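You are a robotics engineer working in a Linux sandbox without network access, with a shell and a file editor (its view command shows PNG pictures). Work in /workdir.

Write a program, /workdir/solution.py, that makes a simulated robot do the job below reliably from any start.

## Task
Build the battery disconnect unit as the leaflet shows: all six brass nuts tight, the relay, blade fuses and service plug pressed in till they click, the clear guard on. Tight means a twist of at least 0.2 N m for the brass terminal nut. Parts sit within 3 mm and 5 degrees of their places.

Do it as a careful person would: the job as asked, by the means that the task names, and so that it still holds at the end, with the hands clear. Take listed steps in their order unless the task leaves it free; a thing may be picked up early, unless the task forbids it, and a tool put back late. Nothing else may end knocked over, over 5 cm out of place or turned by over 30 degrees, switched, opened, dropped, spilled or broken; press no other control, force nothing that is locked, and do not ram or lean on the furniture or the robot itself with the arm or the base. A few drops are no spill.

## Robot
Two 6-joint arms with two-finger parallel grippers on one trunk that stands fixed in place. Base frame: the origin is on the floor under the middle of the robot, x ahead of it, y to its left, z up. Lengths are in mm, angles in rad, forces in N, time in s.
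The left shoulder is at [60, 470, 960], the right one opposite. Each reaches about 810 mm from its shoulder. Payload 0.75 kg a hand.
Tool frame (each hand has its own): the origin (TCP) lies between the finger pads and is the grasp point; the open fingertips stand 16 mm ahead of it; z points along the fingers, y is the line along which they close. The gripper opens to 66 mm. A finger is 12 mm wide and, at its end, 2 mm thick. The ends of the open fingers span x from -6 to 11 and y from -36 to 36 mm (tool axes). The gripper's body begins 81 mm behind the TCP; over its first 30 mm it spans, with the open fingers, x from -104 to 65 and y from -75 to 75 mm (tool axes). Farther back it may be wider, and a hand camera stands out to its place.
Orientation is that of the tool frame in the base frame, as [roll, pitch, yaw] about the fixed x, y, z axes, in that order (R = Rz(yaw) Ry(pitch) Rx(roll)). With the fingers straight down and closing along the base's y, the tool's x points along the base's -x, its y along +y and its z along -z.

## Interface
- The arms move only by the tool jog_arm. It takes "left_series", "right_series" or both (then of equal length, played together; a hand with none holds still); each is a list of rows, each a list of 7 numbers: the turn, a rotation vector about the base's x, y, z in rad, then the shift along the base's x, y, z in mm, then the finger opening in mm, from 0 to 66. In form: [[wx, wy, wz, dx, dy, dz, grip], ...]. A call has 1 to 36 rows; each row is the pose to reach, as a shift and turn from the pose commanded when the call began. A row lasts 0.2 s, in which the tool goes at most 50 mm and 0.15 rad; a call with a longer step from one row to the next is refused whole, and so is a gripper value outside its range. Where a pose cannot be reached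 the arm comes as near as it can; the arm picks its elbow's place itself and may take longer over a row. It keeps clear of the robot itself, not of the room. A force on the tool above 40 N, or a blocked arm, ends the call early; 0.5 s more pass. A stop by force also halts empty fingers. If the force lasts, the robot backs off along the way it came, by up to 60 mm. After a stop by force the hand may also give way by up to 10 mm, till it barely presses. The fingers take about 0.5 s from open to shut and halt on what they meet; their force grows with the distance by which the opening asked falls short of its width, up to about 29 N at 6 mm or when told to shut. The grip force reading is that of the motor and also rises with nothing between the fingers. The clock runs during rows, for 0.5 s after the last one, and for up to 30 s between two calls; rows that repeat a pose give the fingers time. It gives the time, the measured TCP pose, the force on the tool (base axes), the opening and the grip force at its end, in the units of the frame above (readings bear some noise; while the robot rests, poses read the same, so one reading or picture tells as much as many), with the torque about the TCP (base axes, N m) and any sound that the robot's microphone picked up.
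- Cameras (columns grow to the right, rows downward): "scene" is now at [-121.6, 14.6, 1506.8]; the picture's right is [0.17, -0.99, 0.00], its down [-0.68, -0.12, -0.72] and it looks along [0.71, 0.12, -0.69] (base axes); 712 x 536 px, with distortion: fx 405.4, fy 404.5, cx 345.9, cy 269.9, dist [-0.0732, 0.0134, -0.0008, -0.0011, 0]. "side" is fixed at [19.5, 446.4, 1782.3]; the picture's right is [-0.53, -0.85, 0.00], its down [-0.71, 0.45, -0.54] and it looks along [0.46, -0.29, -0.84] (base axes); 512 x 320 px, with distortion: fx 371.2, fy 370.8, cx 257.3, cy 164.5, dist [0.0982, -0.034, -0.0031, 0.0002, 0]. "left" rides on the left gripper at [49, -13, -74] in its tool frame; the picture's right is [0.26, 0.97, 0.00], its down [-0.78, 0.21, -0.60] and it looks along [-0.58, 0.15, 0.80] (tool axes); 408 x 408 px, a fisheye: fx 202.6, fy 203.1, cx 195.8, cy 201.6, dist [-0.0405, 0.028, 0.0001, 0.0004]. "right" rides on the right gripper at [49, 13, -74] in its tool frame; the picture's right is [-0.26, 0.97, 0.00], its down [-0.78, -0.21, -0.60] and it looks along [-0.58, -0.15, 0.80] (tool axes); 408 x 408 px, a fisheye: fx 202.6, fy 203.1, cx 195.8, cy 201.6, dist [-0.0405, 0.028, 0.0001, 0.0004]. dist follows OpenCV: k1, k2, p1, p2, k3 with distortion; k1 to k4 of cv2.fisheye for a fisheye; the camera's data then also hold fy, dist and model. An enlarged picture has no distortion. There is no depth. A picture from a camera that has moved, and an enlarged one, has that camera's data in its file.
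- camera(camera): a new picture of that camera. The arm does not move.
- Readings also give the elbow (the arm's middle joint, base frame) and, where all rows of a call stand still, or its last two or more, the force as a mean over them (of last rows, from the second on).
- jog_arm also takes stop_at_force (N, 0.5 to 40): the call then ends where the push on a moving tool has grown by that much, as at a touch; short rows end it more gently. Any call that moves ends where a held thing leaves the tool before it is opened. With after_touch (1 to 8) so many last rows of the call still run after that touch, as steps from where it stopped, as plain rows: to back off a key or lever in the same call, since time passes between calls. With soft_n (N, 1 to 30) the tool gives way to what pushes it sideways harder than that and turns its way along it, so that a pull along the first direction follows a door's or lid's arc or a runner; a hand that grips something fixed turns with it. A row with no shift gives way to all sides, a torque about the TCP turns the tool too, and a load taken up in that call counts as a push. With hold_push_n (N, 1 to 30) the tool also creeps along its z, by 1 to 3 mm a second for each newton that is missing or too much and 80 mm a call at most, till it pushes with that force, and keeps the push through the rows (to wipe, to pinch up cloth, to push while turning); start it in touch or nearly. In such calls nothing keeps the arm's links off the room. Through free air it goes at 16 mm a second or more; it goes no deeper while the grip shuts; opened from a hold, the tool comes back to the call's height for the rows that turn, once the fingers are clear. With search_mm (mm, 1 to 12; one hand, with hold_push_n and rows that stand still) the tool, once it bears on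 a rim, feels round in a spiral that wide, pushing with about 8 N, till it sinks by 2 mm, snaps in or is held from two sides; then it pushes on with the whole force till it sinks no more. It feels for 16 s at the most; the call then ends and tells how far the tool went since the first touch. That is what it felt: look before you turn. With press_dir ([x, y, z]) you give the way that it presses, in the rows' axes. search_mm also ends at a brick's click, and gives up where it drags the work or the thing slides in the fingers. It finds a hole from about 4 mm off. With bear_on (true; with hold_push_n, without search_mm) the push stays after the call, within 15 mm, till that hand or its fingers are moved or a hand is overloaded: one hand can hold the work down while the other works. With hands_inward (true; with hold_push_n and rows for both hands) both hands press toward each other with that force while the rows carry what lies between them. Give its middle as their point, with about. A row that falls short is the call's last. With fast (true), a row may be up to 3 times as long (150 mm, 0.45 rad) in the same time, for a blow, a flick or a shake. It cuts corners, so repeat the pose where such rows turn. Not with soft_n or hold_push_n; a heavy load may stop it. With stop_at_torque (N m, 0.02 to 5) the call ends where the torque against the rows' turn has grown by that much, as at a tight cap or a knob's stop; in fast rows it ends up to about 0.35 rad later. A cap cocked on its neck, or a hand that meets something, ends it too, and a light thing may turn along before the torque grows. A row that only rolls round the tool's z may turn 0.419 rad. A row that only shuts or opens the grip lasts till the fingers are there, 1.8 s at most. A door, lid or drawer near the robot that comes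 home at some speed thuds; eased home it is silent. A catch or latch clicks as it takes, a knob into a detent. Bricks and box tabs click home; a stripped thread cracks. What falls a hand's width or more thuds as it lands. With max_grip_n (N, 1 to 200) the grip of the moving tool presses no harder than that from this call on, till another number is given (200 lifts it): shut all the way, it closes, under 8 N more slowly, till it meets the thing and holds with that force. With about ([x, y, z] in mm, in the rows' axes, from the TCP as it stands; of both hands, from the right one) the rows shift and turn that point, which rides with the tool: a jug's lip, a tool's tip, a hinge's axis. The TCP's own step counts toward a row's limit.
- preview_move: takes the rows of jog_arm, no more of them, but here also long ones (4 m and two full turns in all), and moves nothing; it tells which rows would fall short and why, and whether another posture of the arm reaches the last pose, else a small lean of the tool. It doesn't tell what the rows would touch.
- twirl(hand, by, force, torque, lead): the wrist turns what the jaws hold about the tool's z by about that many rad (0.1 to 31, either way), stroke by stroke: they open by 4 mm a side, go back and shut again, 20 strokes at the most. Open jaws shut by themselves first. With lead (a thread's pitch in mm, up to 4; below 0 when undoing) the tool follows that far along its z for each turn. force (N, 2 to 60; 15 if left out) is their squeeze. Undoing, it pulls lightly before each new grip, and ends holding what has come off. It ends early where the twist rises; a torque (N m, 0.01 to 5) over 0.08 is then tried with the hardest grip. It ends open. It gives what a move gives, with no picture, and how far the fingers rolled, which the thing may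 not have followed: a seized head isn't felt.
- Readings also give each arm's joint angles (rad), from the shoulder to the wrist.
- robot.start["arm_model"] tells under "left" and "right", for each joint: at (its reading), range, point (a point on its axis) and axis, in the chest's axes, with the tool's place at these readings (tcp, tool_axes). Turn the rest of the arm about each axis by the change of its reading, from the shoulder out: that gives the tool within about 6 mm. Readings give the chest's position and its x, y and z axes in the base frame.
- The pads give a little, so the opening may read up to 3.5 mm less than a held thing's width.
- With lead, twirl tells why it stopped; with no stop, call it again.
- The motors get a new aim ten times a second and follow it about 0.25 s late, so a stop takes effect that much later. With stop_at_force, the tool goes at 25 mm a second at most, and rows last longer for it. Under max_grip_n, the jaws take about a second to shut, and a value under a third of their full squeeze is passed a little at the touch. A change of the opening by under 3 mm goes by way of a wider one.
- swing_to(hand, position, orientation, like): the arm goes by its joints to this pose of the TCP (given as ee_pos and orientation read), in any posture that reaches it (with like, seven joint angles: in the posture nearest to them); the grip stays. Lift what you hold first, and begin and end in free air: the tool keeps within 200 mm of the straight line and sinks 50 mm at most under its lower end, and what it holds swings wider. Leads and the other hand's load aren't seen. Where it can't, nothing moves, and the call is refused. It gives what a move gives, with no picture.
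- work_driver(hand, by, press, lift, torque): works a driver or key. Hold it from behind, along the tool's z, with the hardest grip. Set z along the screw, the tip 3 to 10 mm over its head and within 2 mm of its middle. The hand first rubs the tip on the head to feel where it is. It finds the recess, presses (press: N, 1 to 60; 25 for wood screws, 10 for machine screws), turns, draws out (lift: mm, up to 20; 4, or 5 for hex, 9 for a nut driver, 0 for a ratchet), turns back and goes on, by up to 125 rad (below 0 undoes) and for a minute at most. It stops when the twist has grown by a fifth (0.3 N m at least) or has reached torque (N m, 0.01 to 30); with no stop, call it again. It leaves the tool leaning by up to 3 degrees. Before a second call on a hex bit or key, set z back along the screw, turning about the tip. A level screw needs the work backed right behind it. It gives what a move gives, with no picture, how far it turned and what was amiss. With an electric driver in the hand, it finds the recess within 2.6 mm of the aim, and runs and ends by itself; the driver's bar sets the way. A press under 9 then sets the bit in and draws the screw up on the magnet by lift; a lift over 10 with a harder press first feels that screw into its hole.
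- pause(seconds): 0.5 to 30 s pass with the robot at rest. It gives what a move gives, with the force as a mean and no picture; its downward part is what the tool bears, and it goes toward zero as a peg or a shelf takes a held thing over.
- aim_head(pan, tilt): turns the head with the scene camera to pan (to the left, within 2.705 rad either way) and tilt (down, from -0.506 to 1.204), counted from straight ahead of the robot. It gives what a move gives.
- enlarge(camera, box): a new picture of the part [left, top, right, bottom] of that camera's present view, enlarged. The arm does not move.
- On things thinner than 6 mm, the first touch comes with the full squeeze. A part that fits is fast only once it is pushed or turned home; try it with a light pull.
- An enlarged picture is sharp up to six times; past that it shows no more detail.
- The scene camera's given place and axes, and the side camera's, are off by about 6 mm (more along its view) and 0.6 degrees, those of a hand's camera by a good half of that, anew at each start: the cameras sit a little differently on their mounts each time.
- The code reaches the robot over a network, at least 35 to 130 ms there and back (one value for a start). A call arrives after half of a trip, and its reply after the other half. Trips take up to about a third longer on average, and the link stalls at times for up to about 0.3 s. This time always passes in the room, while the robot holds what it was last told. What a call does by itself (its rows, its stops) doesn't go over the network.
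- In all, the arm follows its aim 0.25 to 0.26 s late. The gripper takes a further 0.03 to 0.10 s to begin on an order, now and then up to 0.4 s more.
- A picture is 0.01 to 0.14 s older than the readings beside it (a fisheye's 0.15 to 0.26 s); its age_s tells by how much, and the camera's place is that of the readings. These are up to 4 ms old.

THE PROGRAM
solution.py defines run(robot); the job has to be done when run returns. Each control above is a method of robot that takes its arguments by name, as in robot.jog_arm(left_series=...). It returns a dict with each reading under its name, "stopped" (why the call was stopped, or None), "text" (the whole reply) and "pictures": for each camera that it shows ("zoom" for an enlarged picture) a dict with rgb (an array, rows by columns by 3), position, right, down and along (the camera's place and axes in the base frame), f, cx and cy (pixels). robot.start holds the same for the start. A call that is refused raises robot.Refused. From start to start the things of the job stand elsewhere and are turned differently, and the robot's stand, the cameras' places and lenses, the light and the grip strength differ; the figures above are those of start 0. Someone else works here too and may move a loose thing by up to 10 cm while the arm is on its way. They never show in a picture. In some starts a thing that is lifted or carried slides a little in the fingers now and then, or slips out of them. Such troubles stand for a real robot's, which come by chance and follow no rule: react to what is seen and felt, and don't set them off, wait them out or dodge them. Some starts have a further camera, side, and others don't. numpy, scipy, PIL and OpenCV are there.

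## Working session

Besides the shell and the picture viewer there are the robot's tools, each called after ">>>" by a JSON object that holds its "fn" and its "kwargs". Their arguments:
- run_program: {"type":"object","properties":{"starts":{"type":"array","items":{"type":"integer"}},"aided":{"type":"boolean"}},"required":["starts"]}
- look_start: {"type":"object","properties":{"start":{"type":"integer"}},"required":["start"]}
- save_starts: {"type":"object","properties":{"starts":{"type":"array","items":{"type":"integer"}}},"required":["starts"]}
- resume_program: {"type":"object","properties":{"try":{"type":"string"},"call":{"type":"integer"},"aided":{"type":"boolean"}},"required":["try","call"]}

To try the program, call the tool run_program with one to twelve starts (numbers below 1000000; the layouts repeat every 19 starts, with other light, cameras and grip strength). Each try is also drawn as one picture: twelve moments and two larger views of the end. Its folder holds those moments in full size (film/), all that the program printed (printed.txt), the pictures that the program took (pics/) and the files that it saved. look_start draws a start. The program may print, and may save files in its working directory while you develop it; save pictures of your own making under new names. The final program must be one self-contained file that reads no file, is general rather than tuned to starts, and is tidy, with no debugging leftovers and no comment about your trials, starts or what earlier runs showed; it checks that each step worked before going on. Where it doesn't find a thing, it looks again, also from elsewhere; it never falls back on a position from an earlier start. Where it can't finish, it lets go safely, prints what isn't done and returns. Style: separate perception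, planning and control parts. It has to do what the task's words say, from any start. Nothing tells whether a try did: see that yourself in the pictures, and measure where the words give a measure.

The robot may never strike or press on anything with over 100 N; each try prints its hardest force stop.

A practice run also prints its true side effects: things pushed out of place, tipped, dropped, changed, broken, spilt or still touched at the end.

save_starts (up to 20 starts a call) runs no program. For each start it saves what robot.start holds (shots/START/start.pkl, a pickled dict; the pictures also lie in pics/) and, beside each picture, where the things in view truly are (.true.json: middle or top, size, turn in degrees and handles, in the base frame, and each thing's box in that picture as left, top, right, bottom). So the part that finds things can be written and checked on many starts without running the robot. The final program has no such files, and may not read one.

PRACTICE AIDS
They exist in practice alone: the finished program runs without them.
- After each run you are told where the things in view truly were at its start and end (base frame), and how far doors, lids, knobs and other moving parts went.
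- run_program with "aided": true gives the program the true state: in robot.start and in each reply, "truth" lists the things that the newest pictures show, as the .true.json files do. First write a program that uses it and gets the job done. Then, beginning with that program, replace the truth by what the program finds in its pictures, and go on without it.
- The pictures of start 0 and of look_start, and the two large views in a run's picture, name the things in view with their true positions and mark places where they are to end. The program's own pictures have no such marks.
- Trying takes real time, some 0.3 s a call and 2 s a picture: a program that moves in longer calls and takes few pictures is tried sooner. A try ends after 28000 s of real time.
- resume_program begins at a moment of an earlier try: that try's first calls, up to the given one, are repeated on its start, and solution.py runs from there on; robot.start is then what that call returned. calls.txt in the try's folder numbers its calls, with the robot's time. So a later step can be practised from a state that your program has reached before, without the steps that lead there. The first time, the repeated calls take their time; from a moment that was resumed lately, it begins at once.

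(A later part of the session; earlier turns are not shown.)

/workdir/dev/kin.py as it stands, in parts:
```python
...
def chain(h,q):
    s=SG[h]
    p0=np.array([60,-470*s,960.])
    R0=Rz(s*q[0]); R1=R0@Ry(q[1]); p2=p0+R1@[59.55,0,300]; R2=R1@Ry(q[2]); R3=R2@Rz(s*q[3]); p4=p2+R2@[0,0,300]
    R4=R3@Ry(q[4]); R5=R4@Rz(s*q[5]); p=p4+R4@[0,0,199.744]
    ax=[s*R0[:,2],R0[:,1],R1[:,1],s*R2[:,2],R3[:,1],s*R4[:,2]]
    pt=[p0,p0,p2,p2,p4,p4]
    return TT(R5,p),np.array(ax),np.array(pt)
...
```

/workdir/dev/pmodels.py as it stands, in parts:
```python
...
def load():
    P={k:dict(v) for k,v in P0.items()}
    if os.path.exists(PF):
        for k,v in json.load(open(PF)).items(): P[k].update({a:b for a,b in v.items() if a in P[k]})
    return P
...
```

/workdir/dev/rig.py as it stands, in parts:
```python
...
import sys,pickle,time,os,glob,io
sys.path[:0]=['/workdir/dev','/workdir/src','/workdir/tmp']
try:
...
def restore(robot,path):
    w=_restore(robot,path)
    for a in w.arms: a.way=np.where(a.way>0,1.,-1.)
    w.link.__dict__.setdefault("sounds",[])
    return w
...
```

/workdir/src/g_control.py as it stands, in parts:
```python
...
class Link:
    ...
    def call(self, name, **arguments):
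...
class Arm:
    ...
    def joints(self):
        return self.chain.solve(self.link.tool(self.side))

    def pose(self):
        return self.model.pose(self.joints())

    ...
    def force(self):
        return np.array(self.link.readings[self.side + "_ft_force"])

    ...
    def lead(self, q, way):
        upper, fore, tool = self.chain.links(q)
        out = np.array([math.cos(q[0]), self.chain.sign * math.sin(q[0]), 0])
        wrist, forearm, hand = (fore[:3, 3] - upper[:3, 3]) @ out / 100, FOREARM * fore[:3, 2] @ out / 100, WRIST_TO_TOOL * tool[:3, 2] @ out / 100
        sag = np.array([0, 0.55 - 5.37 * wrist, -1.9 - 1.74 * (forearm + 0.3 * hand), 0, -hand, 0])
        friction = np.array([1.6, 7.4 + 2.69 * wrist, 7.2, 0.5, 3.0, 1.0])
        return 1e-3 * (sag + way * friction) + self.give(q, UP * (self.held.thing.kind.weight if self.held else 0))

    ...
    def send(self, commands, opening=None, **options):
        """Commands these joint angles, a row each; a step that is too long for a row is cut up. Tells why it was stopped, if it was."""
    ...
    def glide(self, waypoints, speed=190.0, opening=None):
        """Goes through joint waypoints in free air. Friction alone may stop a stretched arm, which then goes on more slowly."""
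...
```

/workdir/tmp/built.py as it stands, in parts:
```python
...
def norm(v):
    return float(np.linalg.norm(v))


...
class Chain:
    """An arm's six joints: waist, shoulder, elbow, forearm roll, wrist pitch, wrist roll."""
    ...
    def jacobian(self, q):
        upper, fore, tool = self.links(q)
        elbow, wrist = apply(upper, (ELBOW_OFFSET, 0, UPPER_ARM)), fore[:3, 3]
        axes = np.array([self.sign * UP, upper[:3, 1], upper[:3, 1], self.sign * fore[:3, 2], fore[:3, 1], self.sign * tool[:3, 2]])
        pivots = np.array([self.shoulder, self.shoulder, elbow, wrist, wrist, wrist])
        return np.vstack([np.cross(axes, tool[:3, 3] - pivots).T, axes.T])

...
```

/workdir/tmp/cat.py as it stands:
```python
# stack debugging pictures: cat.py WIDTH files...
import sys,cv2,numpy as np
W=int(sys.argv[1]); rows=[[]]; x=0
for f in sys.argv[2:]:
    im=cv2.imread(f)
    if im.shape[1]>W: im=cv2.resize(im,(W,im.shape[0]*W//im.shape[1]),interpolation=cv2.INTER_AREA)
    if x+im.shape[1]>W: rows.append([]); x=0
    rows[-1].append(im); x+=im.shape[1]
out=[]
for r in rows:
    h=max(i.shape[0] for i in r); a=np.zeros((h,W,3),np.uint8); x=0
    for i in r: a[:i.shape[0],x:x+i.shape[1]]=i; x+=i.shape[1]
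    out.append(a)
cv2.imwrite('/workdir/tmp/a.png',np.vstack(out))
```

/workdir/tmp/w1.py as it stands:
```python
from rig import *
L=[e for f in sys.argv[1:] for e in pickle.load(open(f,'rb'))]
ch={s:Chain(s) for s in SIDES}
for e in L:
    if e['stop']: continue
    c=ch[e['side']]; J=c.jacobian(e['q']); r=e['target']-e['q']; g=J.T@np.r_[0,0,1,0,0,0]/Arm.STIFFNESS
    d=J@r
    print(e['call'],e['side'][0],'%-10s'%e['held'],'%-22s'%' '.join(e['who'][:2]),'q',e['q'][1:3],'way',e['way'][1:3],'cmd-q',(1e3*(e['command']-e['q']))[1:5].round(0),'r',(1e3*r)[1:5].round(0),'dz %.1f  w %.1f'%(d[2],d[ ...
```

```bash
cd /workdir && for s in 2 3 8; do ./py tmp/w1.py runs/033_start$s/log.pkl | grep contactor | cut -c1-150 | head -12; done; grep -h -B2 -A1 "hand did not get" runs/033_start{0,3,4}/printed.txt | grep -v "_stroke" | grep "miss" | cut -c1-230
```

```text
189 r contactor  glide back_off         q [0.7  1.38] way [-1. -1.] cmd-q [-65. -14.   6.   2.] r [-9.  4.  5.  0.] dz 3.9  w 1.7 Fz -14.1
193 r contactor  glide travel           q [0.72 1.29] way [1. 1.] cmd-q [-17.   5.   2.  -9.] r [-1.  9.  1. -3.] dz -2.0  w -0.8 Fz 3.0
196 r contactor  glide aim              q [0.72 1.33] way [1. 1.] cmd-q [-14.   2.   0. -10.] r [ 2.  6.  0. -4.] dz -2.9  w -1.1 Fz 3.6
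201 r contactor  enter seat             q [0.74 1.35] way [1. 1.] cmd-q [-11.  -1.   4.  -8.] r [ 5.  3.  3. -2.] dz -3.6  w -1.4 Fz 3.4
202 r contactor  enter seat             q [0.74 1.34] way [1. 1.] cmd-q [-14.   2.   2. -12.] r [ 2.  6.  1. -6.] dz -2.5  w -0.9 Fz 2.5
215 r contactor  glide back_off         q [0.84 1.11] way [-1. -1.] cmd-q [-69. -10.   4.  -5.] r [-9.  9.  3. -6.] dz 2.8  w 1.1 Fz -13.7
218 r contactor  glide travel           q [0.57 1.57] way [1. 1.] cmd-q [-8. -5. 12. -1.] r [ 6. -1. 11.  5.] dz -2.9  w -1.2 Fz 3.9
221 r contactor  glide aim              q [0.59 1.57] way [1. 1.] cmd-q [-12.   3.  -1. -12.] r [ 2.  7. -1. -6.] dz -2.8  w -1.2 Fz 3.8
226 r contactor  enter seat             q [0.61 1.58] way [1. 1.] cmd-q [ -9.   5.  -5. -16.] r [  4.   9.  -6. -10.] dz -4.5  w -1.9 Fz 5.9
227 r contactor  enter seat             q [0.61 1.58] way [1. 1.] cmd-q [-12.   2.   1. -15.] r [ 2.  6.  0. -9.] dz -2.0  w -0.9 Fz 2.6
202 r contactor  glide back_off         q [0.77 1.25] way [-1. -1.] cmd-q [-64. -12.  -6.   3.] r [-6.  6. -4.  1.] dz 1.4  w 0.6 Fz -12.8
206 r contactor  glide travel           q [0.78 1.17] way [1. 1.] cmd-q [-9. -5.  6.  1.] r [ 7. -2.  4.  5.] dz -3.2  w -1.4 Fz 4.3
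209 r contactor  glide aim              q [0.81 1.16] way [ 1. -1.] cmd-q [-12. -18.   9.   6.] r [ 4. -0.  7.  4.] dz -1.9  w -0.8 Fz -0.1
214 r contactor  enter seat             q [0.82 1.19] way [1. 1.] cmd-q [-11.  -8.   6.   1.] r [ 5. -5.  4.  5.] dz -1.3  w -0.6 Fz 3.0
227 r contactor  glide back_off         q [0.53 1.66] way [-1. -1.] cmd-q [-57. -12.  -5.  -3.] r [-7.  5. -5. -4.] dz 1.9  w 1.1 Fz -14.2
230 r contactor  glide travel           q [0.63 1.4 ] way [1. 1.] cmd-q [-10.   1.   3.  -5.] r [ 4.  4.  3. -1.] dz -3.1  w -1.5 Fz 3.8
233 r contactor  glide aim              q [0.64 1.41] way [1. 1.] cmd-q [-13.   6.  -1. -11.] r [ 1. 10. -0. -7.] dz -3.0  w -1.4 Fz 3.7
238 r contactor  enter seat             q [0.66 1.43] way [1. 1.] cmd-q [-10.  -2.   8.  -7.] r [ 4.  1.  7. -3.] dz -2.2  w -1.1 Fz 2.2
255 r contactor  glide back_off         q [1.08 0.71] way [-1. -1.] cmd-q [-66.  -9.  -7.  -8.] r [ 0. 11. -8. -6.] dz -4.1  w -1.0 Fz -9.7
278 r contactor  glide back_off         q [1.   0.85] way [-1. -1.] cmd-q [-102.   -5.   -3.   -7.] r [-38.  15.  -3.  -6.] dz 20.3  w 5.8 Fz -18.7
279 r contactor  glide back_off         q [1.   0.81] way [-1. -1.] cmd-q [-101.   -8.    5.   -3.] r [-36.  12.   5.  -3.] dz 19.8  w 5.7 Fz -17.8
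282 r contactor  glide back_off         q [0.99 0.76] way [-1. -1.] cmd-q [-92. -13.  -6.  -4.] r [-27.   7.  -6.  -4.] dz 15.6  w 4.6 Fz -16.7
285 r contactor  glide back_off         q [0.98 0.7 ] way [-1. -1.] cmd-q [-78.  -5.  -1.  -8.] r [-13.  14.  -1.  -8.] dz 3.9  w 1.1 Fz -11.0
358 r contactor  glide travel           q [0.79 1.52] way [1. 1.] cmd-q [-17.  -6.   1.   1.] r [-2. -3.  4.  4.] dz 1.8  w 0.6 Fz 4.5
360 r contactor  glide set_down         q [0.84 1.49] way [ 1. -1.] cmd-q [-11. -18.  -1.   2.] r [4. 0. 1. 5.] dz -2.5  w -0.9 Fz 5.9
391 r contactor  glide back_off         q [0.96 1.03] way [-1. -1.] cmd-q [-74.  -8.   4.  -1.] r [-11.  12.   3.  -1.] dz 2.9  w 0.8 Fz -15.8
414 r contactor  glide back_off         q [0.92 1.05] way [-1. -1.] cmd-q [-106.  -23.    9.   -0.] r [-44.  -3.   8.   0.] dz 30.6  w 8.9 Fz -24.5
417 r contactor  glide back_off         q [0.88 1.03] way [-1. -1.] cmd-q [-70. -15.   3.  -1.] r [-7.  5.  2. -1.] dz 3.2  w 0.9 Fz -12.9
420 r contactor  glide travel           q [0.74 1.43] way [1. 1.] cmd-q [-13.  -1.  14.   0.] r [ 2.  3. 10.  4.] dz -0.8  w -0.3 Fz 2.9
423 r contactor  glide set_down         q [0.8  1.41] way [ 1. -1.] cmd-q [-13.  -2.  11.   0.] r [ 1. 16.  7.  3.] dz -4.9  w -2.0 Fz 3.5
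   miss settle take [ 1.93 -1.16  2.81 -0.23 -0.45  0.25] q [0.89 0.86 1.3  0.1  0.6  2.81] dq [ 0.43 -2.7  -3.44 -8.58 -2.38 10.05] way [ 1. -1.  1. -1.  1.  1.] F [ 1.  -1.3 -8.7]
   miss settle take [ 1.21 -0.58  3.26 -0.09 -0.29 -0.03] q [ 0.89  0.88  1.26  0.11  0.62 -0.33] dq [-0.11 -4.57 -2.26 -4.54  2.33  2.1 ] way [ 1. -1.  1.  1.  1. -1.] F [ 15.5 -19.   -9.6]
   miss settle take [ 0.11  0.81  3.53  0.05 -0.03 -0.15] q [-0.24  0.82  1.36  0.19  0.74  2.43] dq [-1.5  -6.31 -1.22 -0.96  7.27 -2.58] way [-1. -1.  1. -1.  1. -1.] F [ 18.3   4.  -10.6]
   miss glide screw [ 0.51 -0.49  5.42 -0.18 -0.51 -0.05] q [ 0.57  0.85  1.   -0.1   1.14  0.5 ] dq [  0.97 -11.31   3.94  -2.38  -1.84   0.95] way [-1.  1.  1. -1. -1.  1.] F [-15.1   8.1   3.1]
   miss glide take [-2.43  4.2  -5.4  -0.02  0.64 -0.18] q [ 0.03  0.71  1.57  0.45  1.08 -2.17] dq [ 8.9  10.96  2.84  4.63 -6.87  7.26] way [ 1.  1.  1.  1. -1. -1.] F [ 8.4 -5.1 15.1]
   miss settle take [-2.58  3.87 -5.11 -0.1   0.74  0.26] q [ 0.03  0.71  1.58  0.45  1.07 -2.17] dq [ 9.25 12.31 -1.56 -0.55 -0.35  5.77] way [ 1.  1.  1.  1. -1.  1.] F [ 0.3 -8.3 19.5]
   miss glide take [-1.53  3.07 -4.76  0.12  0.35  0.05] q [0.08 0.67 1.61 0.33 0.99 1.07] dq [ 5.86 10.55  0.94  5.46 -5.94 -0.44] way [ 1.  1.  1.  1. -1. -1.] F [ 4.8 -4.2 13.5]
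   miss settle take [-2.26  3.15 -4.29  0.01  0.32 -0.07] q [0.08 0.67 1.6  0.34 1.   1.06] dq [ 6.89  6.92  5.57  4.13 -8.61  2.94] way [ 1.  1. -1.  1. -1.  1.] F [-24.3  -8.4  18.9]
   miss settle take [-1.82  2.29 -2.57  0.66  0.58  0.03] q [ 0.81  0.68  1.59 -0.34  0.87 -1.19] dq [-0.27  5.91 -0.25  1.42  9.36 -3.07] way [-1. -1. -1. -1. -1. -1.] F [ 0.4  0.3 -8.7]
```

```bash
cd /workdir && sed -n '/== back contactor/,/== front contactor/p' runs/033_start8/printed.txt | cut -c1-260 | awk 'NR<10 || (NR>14 && NR<30)'; sed -n 255,283p runs/033_start8/calls.txt | cut -c1-200
```

```text
[233 407s c44 f32] == back contactor
   chassis q 0.63 [-0.01  0.06  0.  ]
[234 407s c44 f33] plan 10.4 (True, 'right')
[237 415s c45 f34] take contactor right off 1.0 0.4 tilt 37 up 0.0
   at grasp [ 0.43  1.13  0.36 -0.05 -0.27 -0.03] width 41.8 41.4 33.3
   ! 241 jog_arm None stopped in row 6 (right hand): the force on the tool passed its limit at 40 N (the readings are from after the stop); the commanded pose is now the measured one
   ! 243 jog_arm None stopped in row 3 (right hand): the force on the tool passed its limit at 40 N (the readings are from after the stop); the commanded pose is now the measured one
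   ! 245 jog_arm None stopped in row 7 (right hand): the force on the tool passed its limit at 40 N (the readings are from after the stop); the commanded pose is now the measured one
   ! 247 jog_arm None stopped in row 3 (right hand): the force on the tool passed its limit at 40 N (the readings are from after the stop); the commanded pose is now the measured one
   ! 258 jog_arm None stopped in row 3 (right hand): the force on the tool passed its limit at 40 N (the readings are from after the stop); the commanded pose is now the measured one
   ! 260 jog_arm None stopped in row 4 (right hand): the force on the tool passed its limit at 40 N (the readings are from after the stop); the commanded pose is now the measured one
   ! 262 jog_arm None stopped in row 8 (right hand): the force on the tool passed its limit at 40 N (the readings are from after the stop); the commanded pose is now the measured one
   ! 264 jog_arm None stopped in row 3 (right hand): the force on the tool passed its limit at 40 N (the readings are from after the stop); the commanded pose is now the measured one
   ! 266 jog_arm None stopped in row 4 (right hand): the force on the tool passed its limit at 40 N (the readings are from after the stop); the commanded pose is now the measured one
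   ! 268 jog_arm None stopped in row 8 (right hand): the force on the tool passed its limit at 40 N (the readings are from after the stop); the commanded pose is now the measured one
   ! 270 jog_arm None stopped in row 4 (right hand): the force on the tool passed its limit at 40 N (the readings are from after the stop); the commanded pose is now the measured one
   ! 272 jog_arm None stopped in row 8 (right hand): the force on the tool passed its limit at 40 N (the readings are from after the stop); the commanded pose is now the measured one
   ! 274 jog_arm None stopped in row 8 (right hand): the force on the tool passed its limit at 40 N (the readings are from after the stop); the commanded pose is now the measured one
   ! 276 jog_arm None stopped in row 3 (right hand): the force on the tool passed its limit at 40 N (the readings are from after the stop); the commanded pose is now the measured one
Trouble: the right arm was stopped: stopped in row 8 (right hand): the force on the tool passed its limit at 40 N (the readings are from after the stop); the commanded pose is now the measured one.
[277 465s c46 f35] trouble
   miss glide back_off [ 2.59 -0.57 20.08  0.18 -1.66 -0.26] q [0.14 1.   0.85 0.12 0.8  3.01] dq [ -0.59 -38.07  14.85  -2.95  -6.38   4.44] way [ 1. -1. -1. -1.  1.  1.] F [ 18.2   2.7 -18.7]
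Trouble: the right hand did not get to where it was sent.
[278 467s c46 f35] trouble
255 441.5 s jog_arm
256 441.5 s camera
257 441.6 s enlarge
258 442.9 s jog_arm
259 443.7 s swing_to
260 445.0 s jog_arm
261 445.8 s swing_to
262 447.9 s jog_arm
263 448.7 s swing_to
264 449.8 s jog_arm
265 450.5 s swing_to
266 451.8 s jog_arm
267 452.6 s swing_to
268 454.6 s jog_arm
269 455.3 s swing_to
270 456.5 s jog_arm
271 457.3 s swing_to
272 459.5 s jog_arm
273 460.3 s swing_to
274 462.3 s jog_arm
275 463.1 s swing_to
276 464.2 s jog_arm
277 465.0 s swing_to
278 466.8 s jog_arm
279 469.1 s jog_arm
280 469.9 s jog_arm
281 470.7 s swing_to
282 473.4 s jog_arm
283 474.4 s jog_arm
```

```bash
cd /workdir && cat > tmp/w3.py <<'E'
from rig import *
L=pickle.load(open(sys.argv[1],'rb')); a,b=map(int,sys.argv[2:4])
for e in L:
    if a<=e['call']<=b:
        c=Chain(e['side']); P=lambda q:c.pose(q)[:3,3].round(0)
        print(e['call'],e['who'][1][:9].ljust(9),e['n'],'from',P(e['q0']),e['q0'][1:3],'to',P(e['target']),e['target'][1:3],'got',P(e['q']),e['q'][1:3],'STOP' if e['stop'] else '',e['force'].round(0))
E
./py tmp/w3.py runs/033_start8/log.pkl 239 286 | cut -c1-190;  ./py tmp/w3.py runs/033_start8/log.pkl 382 418| cut -c1-190; ./py tmp/cat.py 1300 runs/033_start8/f034* runs/033_start8/f035*
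```

```text
239 take      1 from [ 761. -357.  794.] [1.13 0.73] to [ 761. -358.  792.] [1.14 0.72] got [ 761. -357.  793.] [1.13 0.72]  [-30.  -4.   5.]
242 back_off  8 from [ 762. -357.  793.] [1.13 0.72] to [ 762. -357.  823.] [1.08 0.72] got [ 762. -357.  797.] [1.13 0.71] STOP [ 3. -0. -3.]
244 back_off  8 from [ 762. -357.  797.] [1.13 0.71] to [ 762. -357.  823.] [1.08 0.72] got [ 760. -357.  796.] [1.12 0.73] STOP [-10.  -1.  -4.]
246 glide     33 from [ 760. -357.  796.] [1.12 0.73] to [ 742. -355.  953.] [0.86 0.71] got [ 760. -357.  805.] [1.12 0.7 ] STOP [21.  3. -4.]
248 glide     7 from [ 760. -357.  805.] [1.12 0.7 ] to [ 723. -365.  834.] [0.88 1.08] got [ 755. -358.  798.] [1.11 0.75] STOP [16.  3. -6.]
250 back_off  15 from [ 755. -358.  798.] [1.11 0.75] to [ 762. -357.  823.] [1.08 0.72] got [ 760. -358.  810.] [1.1  0.72] STOP [ 8.  0. -4.]
252 glide     34 from [ 760. -358.  810.] [1.1  0.72] to [ 736. -357.  970.] [0.84 0.7 ] got [ 759. -358.  809.] [1.1  0.73] STOP [14.  2. -4.]
254 glide     8 from [ 759. -358.  809.] [1.1  0.73] to [ 721. -366.  847.] [0.86 1.08] got [ 754. -360.  801.] [1.1  0.76] STOP [21.  3. -5.]
255 back_off  25 from [ 754. -360.  801.] [1.1  0.76] to [ 762. -357.  823.] [1.08 0.72] got [ 763. -357.  827.] [1.08 0.71]  [ 12.   2. -10.]
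259 travel    31 from [ 763. -357.  827.] [1.08 0.71] to [553. -40. 825.] [1.01 0.98] got [ 758. -358.  819.] [1.08 0.73] STOP [-21.  -2.  -3.]
261 travel    145 from [ 758. -358.  819.] [1.08 0.73] to [553. -40. 825.] [1.01 0.98] got [ 758. -358.  817.] [1.09 0.73] STOP [15.  3. -4.]
263 glide     33 from [ 758. -358.  817.] [1.09 0.73] to [ 734. -356.  973.] [0.83 0.71] got [ 754. -357.  819.] [1.08 0.71] STOP [22.  2. -5.]
265 glide     8 from [ 754. -357.  819.] [1.08 0.71] to [ 720. -365.  853.] [0.85 1.08] got [ 749. -358.  808.] [1.09 0.74] STOP [16.  3. -4.]
267 travel    291 from [ 749. -358.  808.] [1.09 0.74] to [553. -40. 825.] [1.01 0.98] got [ 746. -358.  802.] [1.09 0.76] STOP [-10.  -1.  -4.]
269 glide     31 from [ 746. -358.  802.] [1.09 0.76] to [ 727. -356.  948.] [0.84 0.74] got [ 742. -357.  802.] [1.09 0.75] STOP [19.  3. -5.]
271 glide     7 from [ 742. -357.  802.] [1.09 0.75] to [ 711. -364.  837.] [0.86 1.08] got [ 735. -358.  807.] [1.04 0.83] STOP [17.  4. -5.]
273 travel    579 from [ 735. -358.  807.] [1.04 0.83] to [553. -40. 825.] [1.01 0.98] got [ 734. -358.  803.] [1.04 0.84] STOP [21.  3. -5.]
275 glide     21 from [ 734. -358.  803.] [1.04 0.84] to [ 721. -356.  920.] [0.84 0.82] got [ 727. -357.  805.] [1.03 0.83] STOP [-8. -2. -5.]
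277 glide     6 from [ 727. -357.  805.] [1.03 0.83] to [ 706. -363.  834.] [0.86 1.08] got [ 722. -358.  807.] [1.   0.88] STOP [-7. -1. -5.]
278 back_off  5 from [ 722. -358.  807.] [1.   0.88] to [ 722. -358.  837.] [0.96 0.86] got [ 720. -358.  817.] [1.   0.85]  [ 18.   3. -19.]
279 back_off  7 from [ 720. -358.  817.] [1.   0.85] to [ 720. -358.  847.] [0.96 0.82] got [ 718. -357.  827.] [1.   0.81]  [ 29.   4. -18.]
281 back_off  8 from [ 718. -357.  827.] [1.   0.81] to [ 718. -357.  857.] [0.96 0.77] got [ 717. -358.  825.] [1.   0.81] STOP [ 4.  1. -4.]
282 back_off  10 from [ 717. -358.  825.] [1.   0.81] to [ 718. -357.  857.] [0.96 0.77] got [ 716. -357.  841.] [0.99 0.76]  [ 17.   2. -17.]
284 back_off  8 from [ 716. -357.  841.] [0.99 0.76] to [ 716. -357.  871.] [0.96 0.72] got [ 716. -357.  845.] [0.99 0.75] STOP [-12.  -2.  -6.]
285 back_off  8 from [ 716. -357.  845.] [0.99 0.75] to [ 716. -357.  871.] [0.96 0.72] got [ 716. -357.  867.] [0.98 0.7 ]  [ 22.   4. -11.]
384 back_off  4 from [ 696. -216.  799.] [1.   1.04] to [ 697. -215.  829.] [0.95 1.04] got [ 692. -217.  802.] [0.99 1.04] STOP [-6. -0. -4.]
386 back_off  9 from [ 692. -217.  802.] [0.99 1.04] to [ 697. -215.  829.] [0.95 1.04] got [ 691. -216.  802.] [0.99 1.04] STOP [-3.  0. -4.]
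388 glide     8 from [ 691. -216.  802.] [0.99 1.04] to [ 688. -205.  854.] [0.91 1.02] got [ 681. -210.  805.] [0.98 1.01] STOP [ 1.  1. -5.]
390 glide     4 from [ 681. -210.  805.] [0.98 1.01] to [ 685. -216.  822.] [0.93 1.08] got [ 678. -214.  802.] [0.96 1.07] STOP [-9. -3. -4.]
391 back_off  18 from [ 678. -214.  802.] [0.96 1.07] to [ 697. -215.  829.] [0.95 1.04] got [ 699. -216.  826.] [0.96 1.03]  [ 30.   7. -16.]
395 travel    17 from [ 699. -216.  826.] [0.96 1.03] to [548. -31. 842.] [0.79 1.28] got [ 690. -220.  814.] [0.96 1.05] STOP [-9. -2. -4.]
397 travel    98 from [ 690. -220.  814.] [0.96 1.05] to [548. -31. 842.] [0.79 1.28] got [ 692. -219.  820.] [0.95 1.04] STOP [-3. -0. -4.]
399 glide     8 from [ 692. -219.  820.] [0.95 1.04] to [ 688. -209.  871.] [0.88 1.02] got [ 682. -215.  821.] [0.95 1.03] STOP [-6.  0. -5.]
401 glide     4 from [ 682. -215.  821.] [0.95 1.03] to [ 686. -218.  841.] [0.9  1.08] got [ 680. -220.  812.] [0.95 1.06] STOP [ 6.  3. -4.]
403 travel    197 from [ 680. -220.  812.] [0.95 1.06] to [548. -31. 842.] [0.79 1.28] got [ 692. -220.  824.] [0.94 1.05] STOP [-2. -1. -5.]
405 glide     8 from [ 692. -220.  824.] [0.94 1.05] to [ 689. -211.  873.] [0.87 1.03] got [ 683. -213.  829.] [0.94 1.03] STOP [ 5.  1. -4.]
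407 glide     4 from [ 683. -213.  829.] [0.94 1.03] to [ 687. -219.  845.] [0.89 1.08] got [ 679. -217.  818.] [0.94 1.06] STOP [ 1.  1. -4.]
409 travel    385 from [ 679. -217.  818.] [0.94 1.06] to [548. -31. 842.] [0.79 1.28] got [ 692. -221.  829.] [0.93 1.06] STOP [ 9.  1. -5.]
411 glide     7 from [ 692. -221.  829.] [0.93 1.06] to [ 689. -212.  874.] [0.86 1.04] got [ 684. -214.  836.] [0.93 1.02] STOP [ 0.  0. -6.]
413 glide     4 from [ 684. -214.  836.] [0.93 1.02] to [ 688. -219.  849.] [0.88 1.08] got [ 682. -219.  826.] [0.93 1.06] STOP [-12.  -3.  -4.]
414 back_off  4 from [ 682. -219.  826.] [0.93 1.06] to [ 683. -219.  856.] [0.88 1.05] got [ 677. -221.  826.] [0.92 1.05]  [ 24.   7. -24.]
416 back_off  4 from [ 677. -221.  826.] [0.92 1.05] to [ 677. -221.  856.] [0.87 1.03] got [ 676. -221.  825.] [0.92 1.05] STOP [-7. -1. -4.]
417 back_off  9 from [ 676. -221.  825.] [0.92 1.05] to [ 677. -221.  856.] [0.87 1.03] got [ 677. -221.  853.] [0.88 1.03]  [ 13.   3. -13.]
```

View /workdir/tmp/a.png

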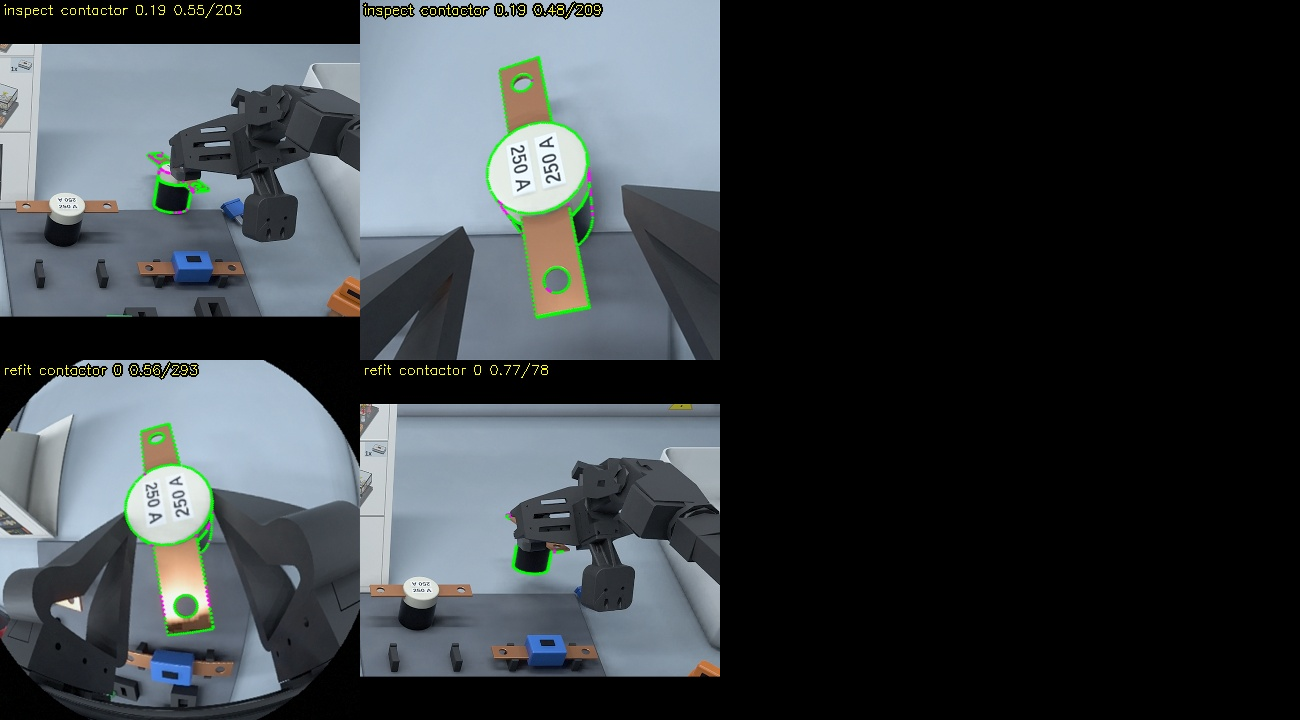

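```bash
cd /workdir && cat > solution.py <<'E'
import sys; sys.path.insert(0,'/workdir/dev')
from rig import *
class Stop(Exception): pass
def run(robot):
    w=restore(robot,'033_start8/ck_0233*.pkl')
    def halt(*a,**k): raise Stop()
    w.back_off=halt
    try: w.fit(PLACES[0])
    except Stop: pass
    a=w.arms[1]; q0=a.joints()
    def rep(tag,stop):
        q=a.joints(); J=a.chain.jacobian(q); F=a.force(); tq=1e3*np.array(w.link.readings['right_ft_torque'])
        print(tag,'q',(1e3*q[1:3]).round(0),'c-q',(1e3*(a.command-q))[[1,2,4]].round(0),'z %.0f'%a.pose()[2,3],'|F| %.0f'%norm(F),'tau',(J.T@np.r_[F+2.8*UP,tq]/1e3)[[1,2,4]].round(1),stop and stop[:18])
    def step(ds,de,n=1,tag=''):
        d=np.array([0,ds,de,0,-ds-de,0])*1e-3
        rep(tag,a.send([a.command+d*(k+1)/n for k in range(n)]))
    rep('start',None)
    for k in range(16): step(-10,-1,1,'up')
    for k in range(5): step(10,0,1,'relax')
    for k in range(6): step(0,15,1,'bend')
    for k in range(14): step(-12,12,1,'both')
    a.glide([q0+(0,-0.06,0,0,0.06,0)],30); rep('back',None)
    q=q0+(0,-0.35,0.45,0,-0.1,0); T=a.chain.pose(q+a.lead(q,0))
    r=w.link.call('swing_to',hand='right',position=T[:3,3].tolist(),orientation=Rotation.from_matrix(T[:3,:3]).as_euler('xyz').tolist())
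    a.command=q+a.lead(q,0); rep('swing',r['stopped']); print(r['text'][:300])
    print('\n'*3+' '*2500)
E
```

```text
(no output)
```

>>> {"fn": "resume_program", "kwargs": {"try": "033_start8", "call": 233}}

```text
start 8: the program crashed; ended at 421 s after 8 calls; force stops 0; side effects: none; picture: runs/034_start8/film.png
truly, at the start (base frame, mm): disconnect unit chassis middle [577.0, 18.0, 778.0], turned -90.0 degrees; contactor middle [703.0, -212.0, 773.0], turned -90.0 degrees; contactor middle [768.0, -358.0, 770.0], turned -167.0 degrees; main fuse middle [558.0, -452.0, 753.0], turned -165.0 degrees; current sensor middle [628.0, -348.0, 768.0], turned -90.0 degrees; barrier plate middle [569.0, 330.0, 780.0], turned -90.0 degrees; precharge resistor middle [611.0, -208.0, 757.0], turned 141.0 degrees; clear touch guard middle [736.0, 348.0, 795.0], turned 169.0 degrees; brass terminal nut middle [406.0, 255.0, 748.0], turned 142.0 degrees; brass terminal nut middle [397.0, 132.0, 748.0], turned -120.0 degrees; brass terminal nut middle [522.0, 293.0, 756.0], turned 22.0 degrees; brass terminal nut middle [470.0, 194.0, 756.0], turned 19.0 degrees; brass terminal nut middle [424.0, 46.0, 748.0], turned -113.0 degrees; brass terminal nut middle [516.0, 484.0, 752.0], turned 7.0 degrees; precharge relay middle [510.0, -337.0, 766.0], turned 170.0 degrees; yellow blade fuse middle [465.0, -323.0, 752.0], turned -8.0 degrees
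truly, at the end (base frame, mm): disconnect unit chassis middle [482.0, 14.0, 778.0], turned -89.0 degrees; contactor middle [703.0, -212.0, 773.0], turned -90.0 degrees; contactor middle [768.0, -358.0, 770.0], turned -167.0 degrees; main fuse middle [467.0, 285.0, 761.0], turned 60.0 degrees; current sensor middle [628.0, -348.0, 768.0], turned -90.0 degrees; barrier plate middle [569.0, 330.0, 780.0], turned -90.0 degrees; precharge resistor middle [429.0, 524.0, 749.0], turned 14.0 degrees; clear touch guard middle [736.0, 348.0, 795.0], turned 169.0 degrees; brass terminal nut middle [406.0, 255.0, 748.0], turned 142.0 degrees; brass terminal nut middle [487.0, 365.0, 756.0], turned -105.0 degrees; brass terminal nut middle [522.0, 293.0, 756.0], turned 22.0 degrees; brass terminal nut middle [470.0, 194.0, 756.0], turned 19.0 degrees; brass terminal nut middle [428.0, -473.0, 748.0], turned -75.0 degrees; brass terminal nut middle [516.0, 484.0, 752.0], turned 7.0 degrees; precharge relay middle [511.0, -337.0, 766.0], turned 169.0 degrees; yellow blade fuse middle [465.0, -323.0, 752.0], turned -8.0 degrees
   chassis q 0.63 [-0.01  0.05  0.  ]
[234 407s c2 f1] plan 10.4 (True, 'right')
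[237 415s c2 f2] take contactor right off 0.8 0.5 tilt 37 up 0.0
   miss settle take [ 1.77 -0.36  3.43  0.11 -0.35  0.21] q [0.14 1.13 0.74 0.12 0.6  3.01] dq [-2.08 -0.28 -8.69  6.45  3.44 -8.9 ] way [-1. -1.  1.  1. -1. -1.] F [22.6  2.  -9. ]
Traceback (most recent call last):
  File "solution.py", line 8, in run
    try: w.fit(PLACES[0])
         ~~~~~^^^^^^^^^^^
  File "/workdir/src/k_job.py", line 168, in fit
    self.carry_out(move, place)
    ~~~~~~~~~~~~~~^^^^^^^^^^^^^
  File "/workdir/src/k_job.py", line 95, in carry_out
    if not self.take(move):
           ~~~~~~~~~^^^^^^
  File "/workdir/src/j_skills.py", line 95, in take
    arm.settle(T)
    ~~~~~~~~~~^^^
  File "/workdir/src/g_control.py", line 205, in settle
    self.confirm(T, 3.5)
    ~~~~~~~~~~~~^^^^^^^^
  File "/workdir/dev/rig.py", line 79, in c
    return confirm(s,T,within)
  File "/workdir/src/g_control.py", line 209, in confirm
    raise Trouble(f"the {self.side} hand did not get to where it was sent")
g_control.Trouble: the right hand did not get to where it was sent
```

```bash
cd /workdir && sed -i 's/    w.back_off=halt/    w.back_off=halt; Arm.settle=lambda *a,**k:None/' solution.py
```

```text
(no output)
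```

>>> {"fn": "resume_program", "kwargs": {"try": "033_start8", "call": 233}}

```text
start 8: the program ran to its end; ended at 457 s after 51 calls; force stops 3, the hardest at 40 N; side effects: du contactor is still touched; picture: runs/035_start8/film.png
truly, at the start (base frame, mm): disconnect unit chassis middle [577.0, 18.0, 778.0], turned -90.0 degrees; contactor middle [703.0, -212.0, 773.0], turned -90.0 degrees; contactor middle [768.0, -358.0, 770.0], turned -167.0 degrees; main fuse middle [558.0, -452.0, 753.0], turned -165.0 degrees; current sensor middle [628.0, -348.0, 768.0], turned -90.0 degrees; barrier plate middle [569.0, 330.0, 780.0], turned -90.0 degrees; precharge resistor middle [611.0, -208.0, 757.0], turned 141.0 degrees; clear touch guard middle [736.0, 348.0, 795.0], turned 169.0 degrees; brass terminal nut middle [406.0, 255.0, 748.0], turned 142.0 degrees; brass terminal nut middle [397.0, 132.0, 748.0], turned -120.0 degrees; brass terminal nut middle [522.0, 293.0, 756.0], turned 22.0 degrees; brass terminal nut middle [470.0, 194.0, 756.0], turned 19.0 degrees; brass terminal nut middle [424.0, 46.0, 748.0], turned -113.0 degrees; brass terminal nut middle [516.0, 484.0, 752.0], turned 7.0 degrees; precharge relay middle [510.0, -337.0, 766.0], turned 170.0 degrees; yellow blade fuse middle [465.0, -323.0, 752.0], turned -8.0 degrees
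truly, at the end (base frame, mm): disconnect unit chassis middle [482.0, 14.0, 778.0], turned -89.0 degrees; contactor middle [703.0, -212.0, 773.0], turned -90.0 degrees; contactor middle [754.0, -358.0, 776.0], turned -167.0 degrees; main fuse middle [467.0, 285.0, 761.0], turned 60.0 degrees; current sensor middle [628.0, -348.0, 768.0], turned -90.0 degrees; barrier plate middle [569.0, 330.0, 780.0], turned -90.0 degrees; precharge resistor middle [429.0, 524.0, 749.0], turned 14.0 degrees; clear touch guard middle [736.0, 348.0, 795.0], turned 169.0 degrees; brass terminal nut middle [406.0, 255.0, 748.0], turned 142.0 degrees; brass terminal nut middle [487.0, 365.0, 756.0], turned -105.0 degrees; brass terminal nut middle [522.0, 293.0, 756.0], turned 22.0 degrees; brass terminal nut middle [470.0, 194.0, 756.0], turned 19.0 degrees; brass terminal nut middle [428.0, -473.0, 748.0], turned -75.0 degrees; brass terminal nut middle [516.0, 484.0, 752.0], turned 7.0 degrees; precharge relay middle [511.0, -336.0, 766.0], turned 158.0 degrees; yellow blade fuse middle [465.0, -323.0, 752.0], turned -8.0 degrees
```

```bash
cd /workdir && cut -c1-170 runs/035_start8/printed.txt | grep -v "^ *$" | grep -v "   ! "
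```

```text
   chassis q 0.63 [0.   0.05 0.  ]
[234 407s c2 f1] plan 10.4 (True, 'right')
[237 415s c2 f2] take contactor right off 0.8 0.4 tilt 37 up 0.0
   at grasp [-0.17  0.51  1.86  0.    0.01  0.25] width 41.5 41.4 33.2
start q [1133.  721.] c-q [ -7. -13.   4.] z 790 |F| 4 tau [-4.  -1.9 -0.3] None
up q [1130.  724.] c-q [-14. -16.   9.] z 790 |F| 20 tau [-0.3  2.6  2.1] None
up q [1131.  717.] c-q [-25. -10.   6.] z 791 |F| 8 tau [-0.1  0.8  0.6] None
up q [1129.  721.] c-q [-33. -15.  17.] z 791 |F| 32 tau [-2.4 -5.8 -4.5] None
up q [1127.  719.] c-q [-41. -15.  19.] z 791 |F| 9 tau [ 1.7 -0.  -0.9] None
up q [1122.  726.] c-q [-46. -22.  24.] z 792 |F| 38 tau [-0.7 -5.8 -5.2] None
up q [1118.  726.] c-q [-52. -23.  17.] z 793 |F| 12 tau [ 4.1  1.4 -0.4] None
up q [1114.  728.] c-q [-58. -26.  18.] z 793 |F| 36 tau [ 0.7 -4.7 -4.8] None
up q [1110.  727.] c-q [-64. -26.  12.] z 795 |F| 32 tau [ 2.8 -2.7 -3.6] None
up q [1110.  721.] c-q [-74. -21.   5.] z 795 |F| 16 tau [ 5.8  1.9 -0.6] None
up q [1106.  723.] c-q [-80. -24.   6.] z 796 |F| 19 tau [ 7.7  3.  -0.3] None
up q [1105.  718.] c-q [-89. -20.   2.] z 797 |F| 22 tau [ 6.4  1.3 -1.4] None
up q [1109.  712.] c-q [-43. -11.  -3.] z 797 |F| 22 tau [-1.3 -3.7 -2.9] stopped in row 1 (
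up q [1106.  717.] c-q [-50. -17.   5.] z 797 |F| 13 tau [4.5 4.  1.9] None
up q [1107.  713.] c-q [-61. -14.  10.] z 797 |F| 31 tau [ 1.  -3.8 -4.2] None
up q [1104.  712.] c-q [-68. -15.   9.] z 798 |F| 19 tau [ 3.5 -0.4 -2. ] None
up q [1103.  712.] c-q [-42. -14.  -1.] z 798 |F| 21 tau [-0.9 -3.4 -2.8] stopped in row 1 (
relax q [1102.  714.] c-q [-32. -15.  -2.] z 799 |F| 6 tau [-0.2 -0.7 -0.4] None
relax q [1101.  715.] c-q [-21. -17.  -3.] z 800 |F| 15 tau [0.2 2.5 2.4] None
relax q [1104.  717.] c-q [-13. -18.  -3.] z 798 |F| 23 tau [0.6 3.9 3.6] None
relax q [1114.  707.] c-q [-14.  -9.  -9.] z 795 |F| 30 tau [0.6 4.9 4.7] None
relax q [1120.  701.] c-q [-10.  -2. -11.] z 794 |F| 23 tau [-2.   2.3  3.1] None
bend q [1120.  714.] c-q [-9. -0.  7.] z 793 |F| 26 tau [-9.5 -9.1 -4.7] None
bend q [1120.  716.] c-q [-10.  13.  -3.] z 793 |F| 21 tau [-9.4 -8.2 -3.9] None
bend q [1119.  723.] c-q [-8. 21. -4.] z 792 |F| 24 tau [-11.   -9.6  -4.6] None
bend q [1112.  741.] c-q [-1. 18.  1.] z 792 |F| 25 tau [-12.2 -10.3  -4.7] None
bend q [1104.  760.] c-q [ 7. 13.  7.] z 792 |F| 28 tau [-13.1 -11.3  -5.3] None
bend q [1099.  775.] c-q [12. 14.  7.] z 792 |F| 26 tau [-14.2 -11.6  -5.2] None
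both q [1097.  777.] c-q [ 1. 24. 10.] z 792 |F| 31 tau [-12.5 -11.8  -6. ] None
both q [1090.  789.] c-q [-4. 24. 10.] z 792 |F| 28 tau [-11.2 -10.9  -5.8] None
both q [1085.  796.] c-q [-11.  28.  11.] z 793 |F| 28 tau [-10.2 -10.5  -5.9] None
both q [1068.  823.] c-q [-6. 13. 11.] z 794 |F| 16 tau [-7.9 -7.2 -3.8] None
both q [1064.  830.] c-q [-13.  19.   6.] z 794 |F| 28 tau [ -9.6 -10.2  -5.5] None
both q [1058.  838.] c-q [-19.  22.   4.] z 794 |F| 27 tau [-8.6 -9.6 -5.3] None
both q [1046.  859.] c-q [-19.  13.   5.] z 794 |F| 28 tau [-8.2 -9.4 -5.1] None
both q [1037.  873.] c-q [-22.  12.   4.] z 795 |F| 31 tau [-7.7 -9.6 -5.4] None
both q [1030.  886.] c-q [-27.  11.   4.] z 795 |F| 30 tau [-5.9 -8.5 -5. ] None
both q [1026.  890.] c-q [-36.  19.   2.] z 795 |F| 28 tau [-5.4 -8.1 -5.1] None
both q [1015.  910.] c-q [-37.  11.   4.] z 795 |F| 29 tau [-5.  -8.  -4.9] None
both q [1006.  926.] c-q [-39.   7.   2.] z 795 |F| 28 tau [-3.2 -6.8 -4.4] None
both q [998. 939.] c-q [-43.   5.   2.] z 795 |F| 29 tau [-3.6 -7.3 -4.7] None
both q [992. 949.] c-q [-50.   8.   0.] z 795 |F| 29 tau [-2.  -6.4 -4.5] None
   miss glide run [-0.29 -0.11 -3.08  0.19  0.11  0.1 ] q [0.14 1.07 0.72 0.12 0.67 3.01] dq [-1.43  3.92  2.3   7.92 -4.15 -6.76] way [-1.  1. -1.  1.  1.  1.] F [-23.5 
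back q [1069.  719.] c-q [-16. -18.  -6.] z 828 |F| 24 tau [0.7 3.8 3.3] None
swing q [1060.  826.] c-q [-316.  333. -130.] z 796 |F| 32 tau [3.  6.7 4.5] stopped (right han
clock: 457.2
left_ee_pos: [266.8, 609.2, 1021.2]
left_orientation: [3.137, 0.007, 3.141]
left_ft_force: [-0.2, -0.8, 0.2]
left_ft_torque: [-0.07, 0.0, 0.01]
left_gripper_width: 36.2
left_finger_force: 0.0
left_joint angles: [-0.592, -0.36, 0.0, 2.066, 0.0, 1.426, -0.593]
left_elbow: [19.7, 440.1, 12
```

```bash
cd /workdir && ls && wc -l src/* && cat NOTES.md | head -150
```

```text
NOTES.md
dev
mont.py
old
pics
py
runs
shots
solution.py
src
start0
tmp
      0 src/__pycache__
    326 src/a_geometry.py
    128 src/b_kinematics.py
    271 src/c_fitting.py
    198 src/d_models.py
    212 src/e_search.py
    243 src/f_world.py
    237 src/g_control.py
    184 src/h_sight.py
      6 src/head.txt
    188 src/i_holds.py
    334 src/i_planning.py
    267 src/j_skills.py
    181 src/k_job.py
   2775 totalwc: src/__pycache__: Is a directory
```

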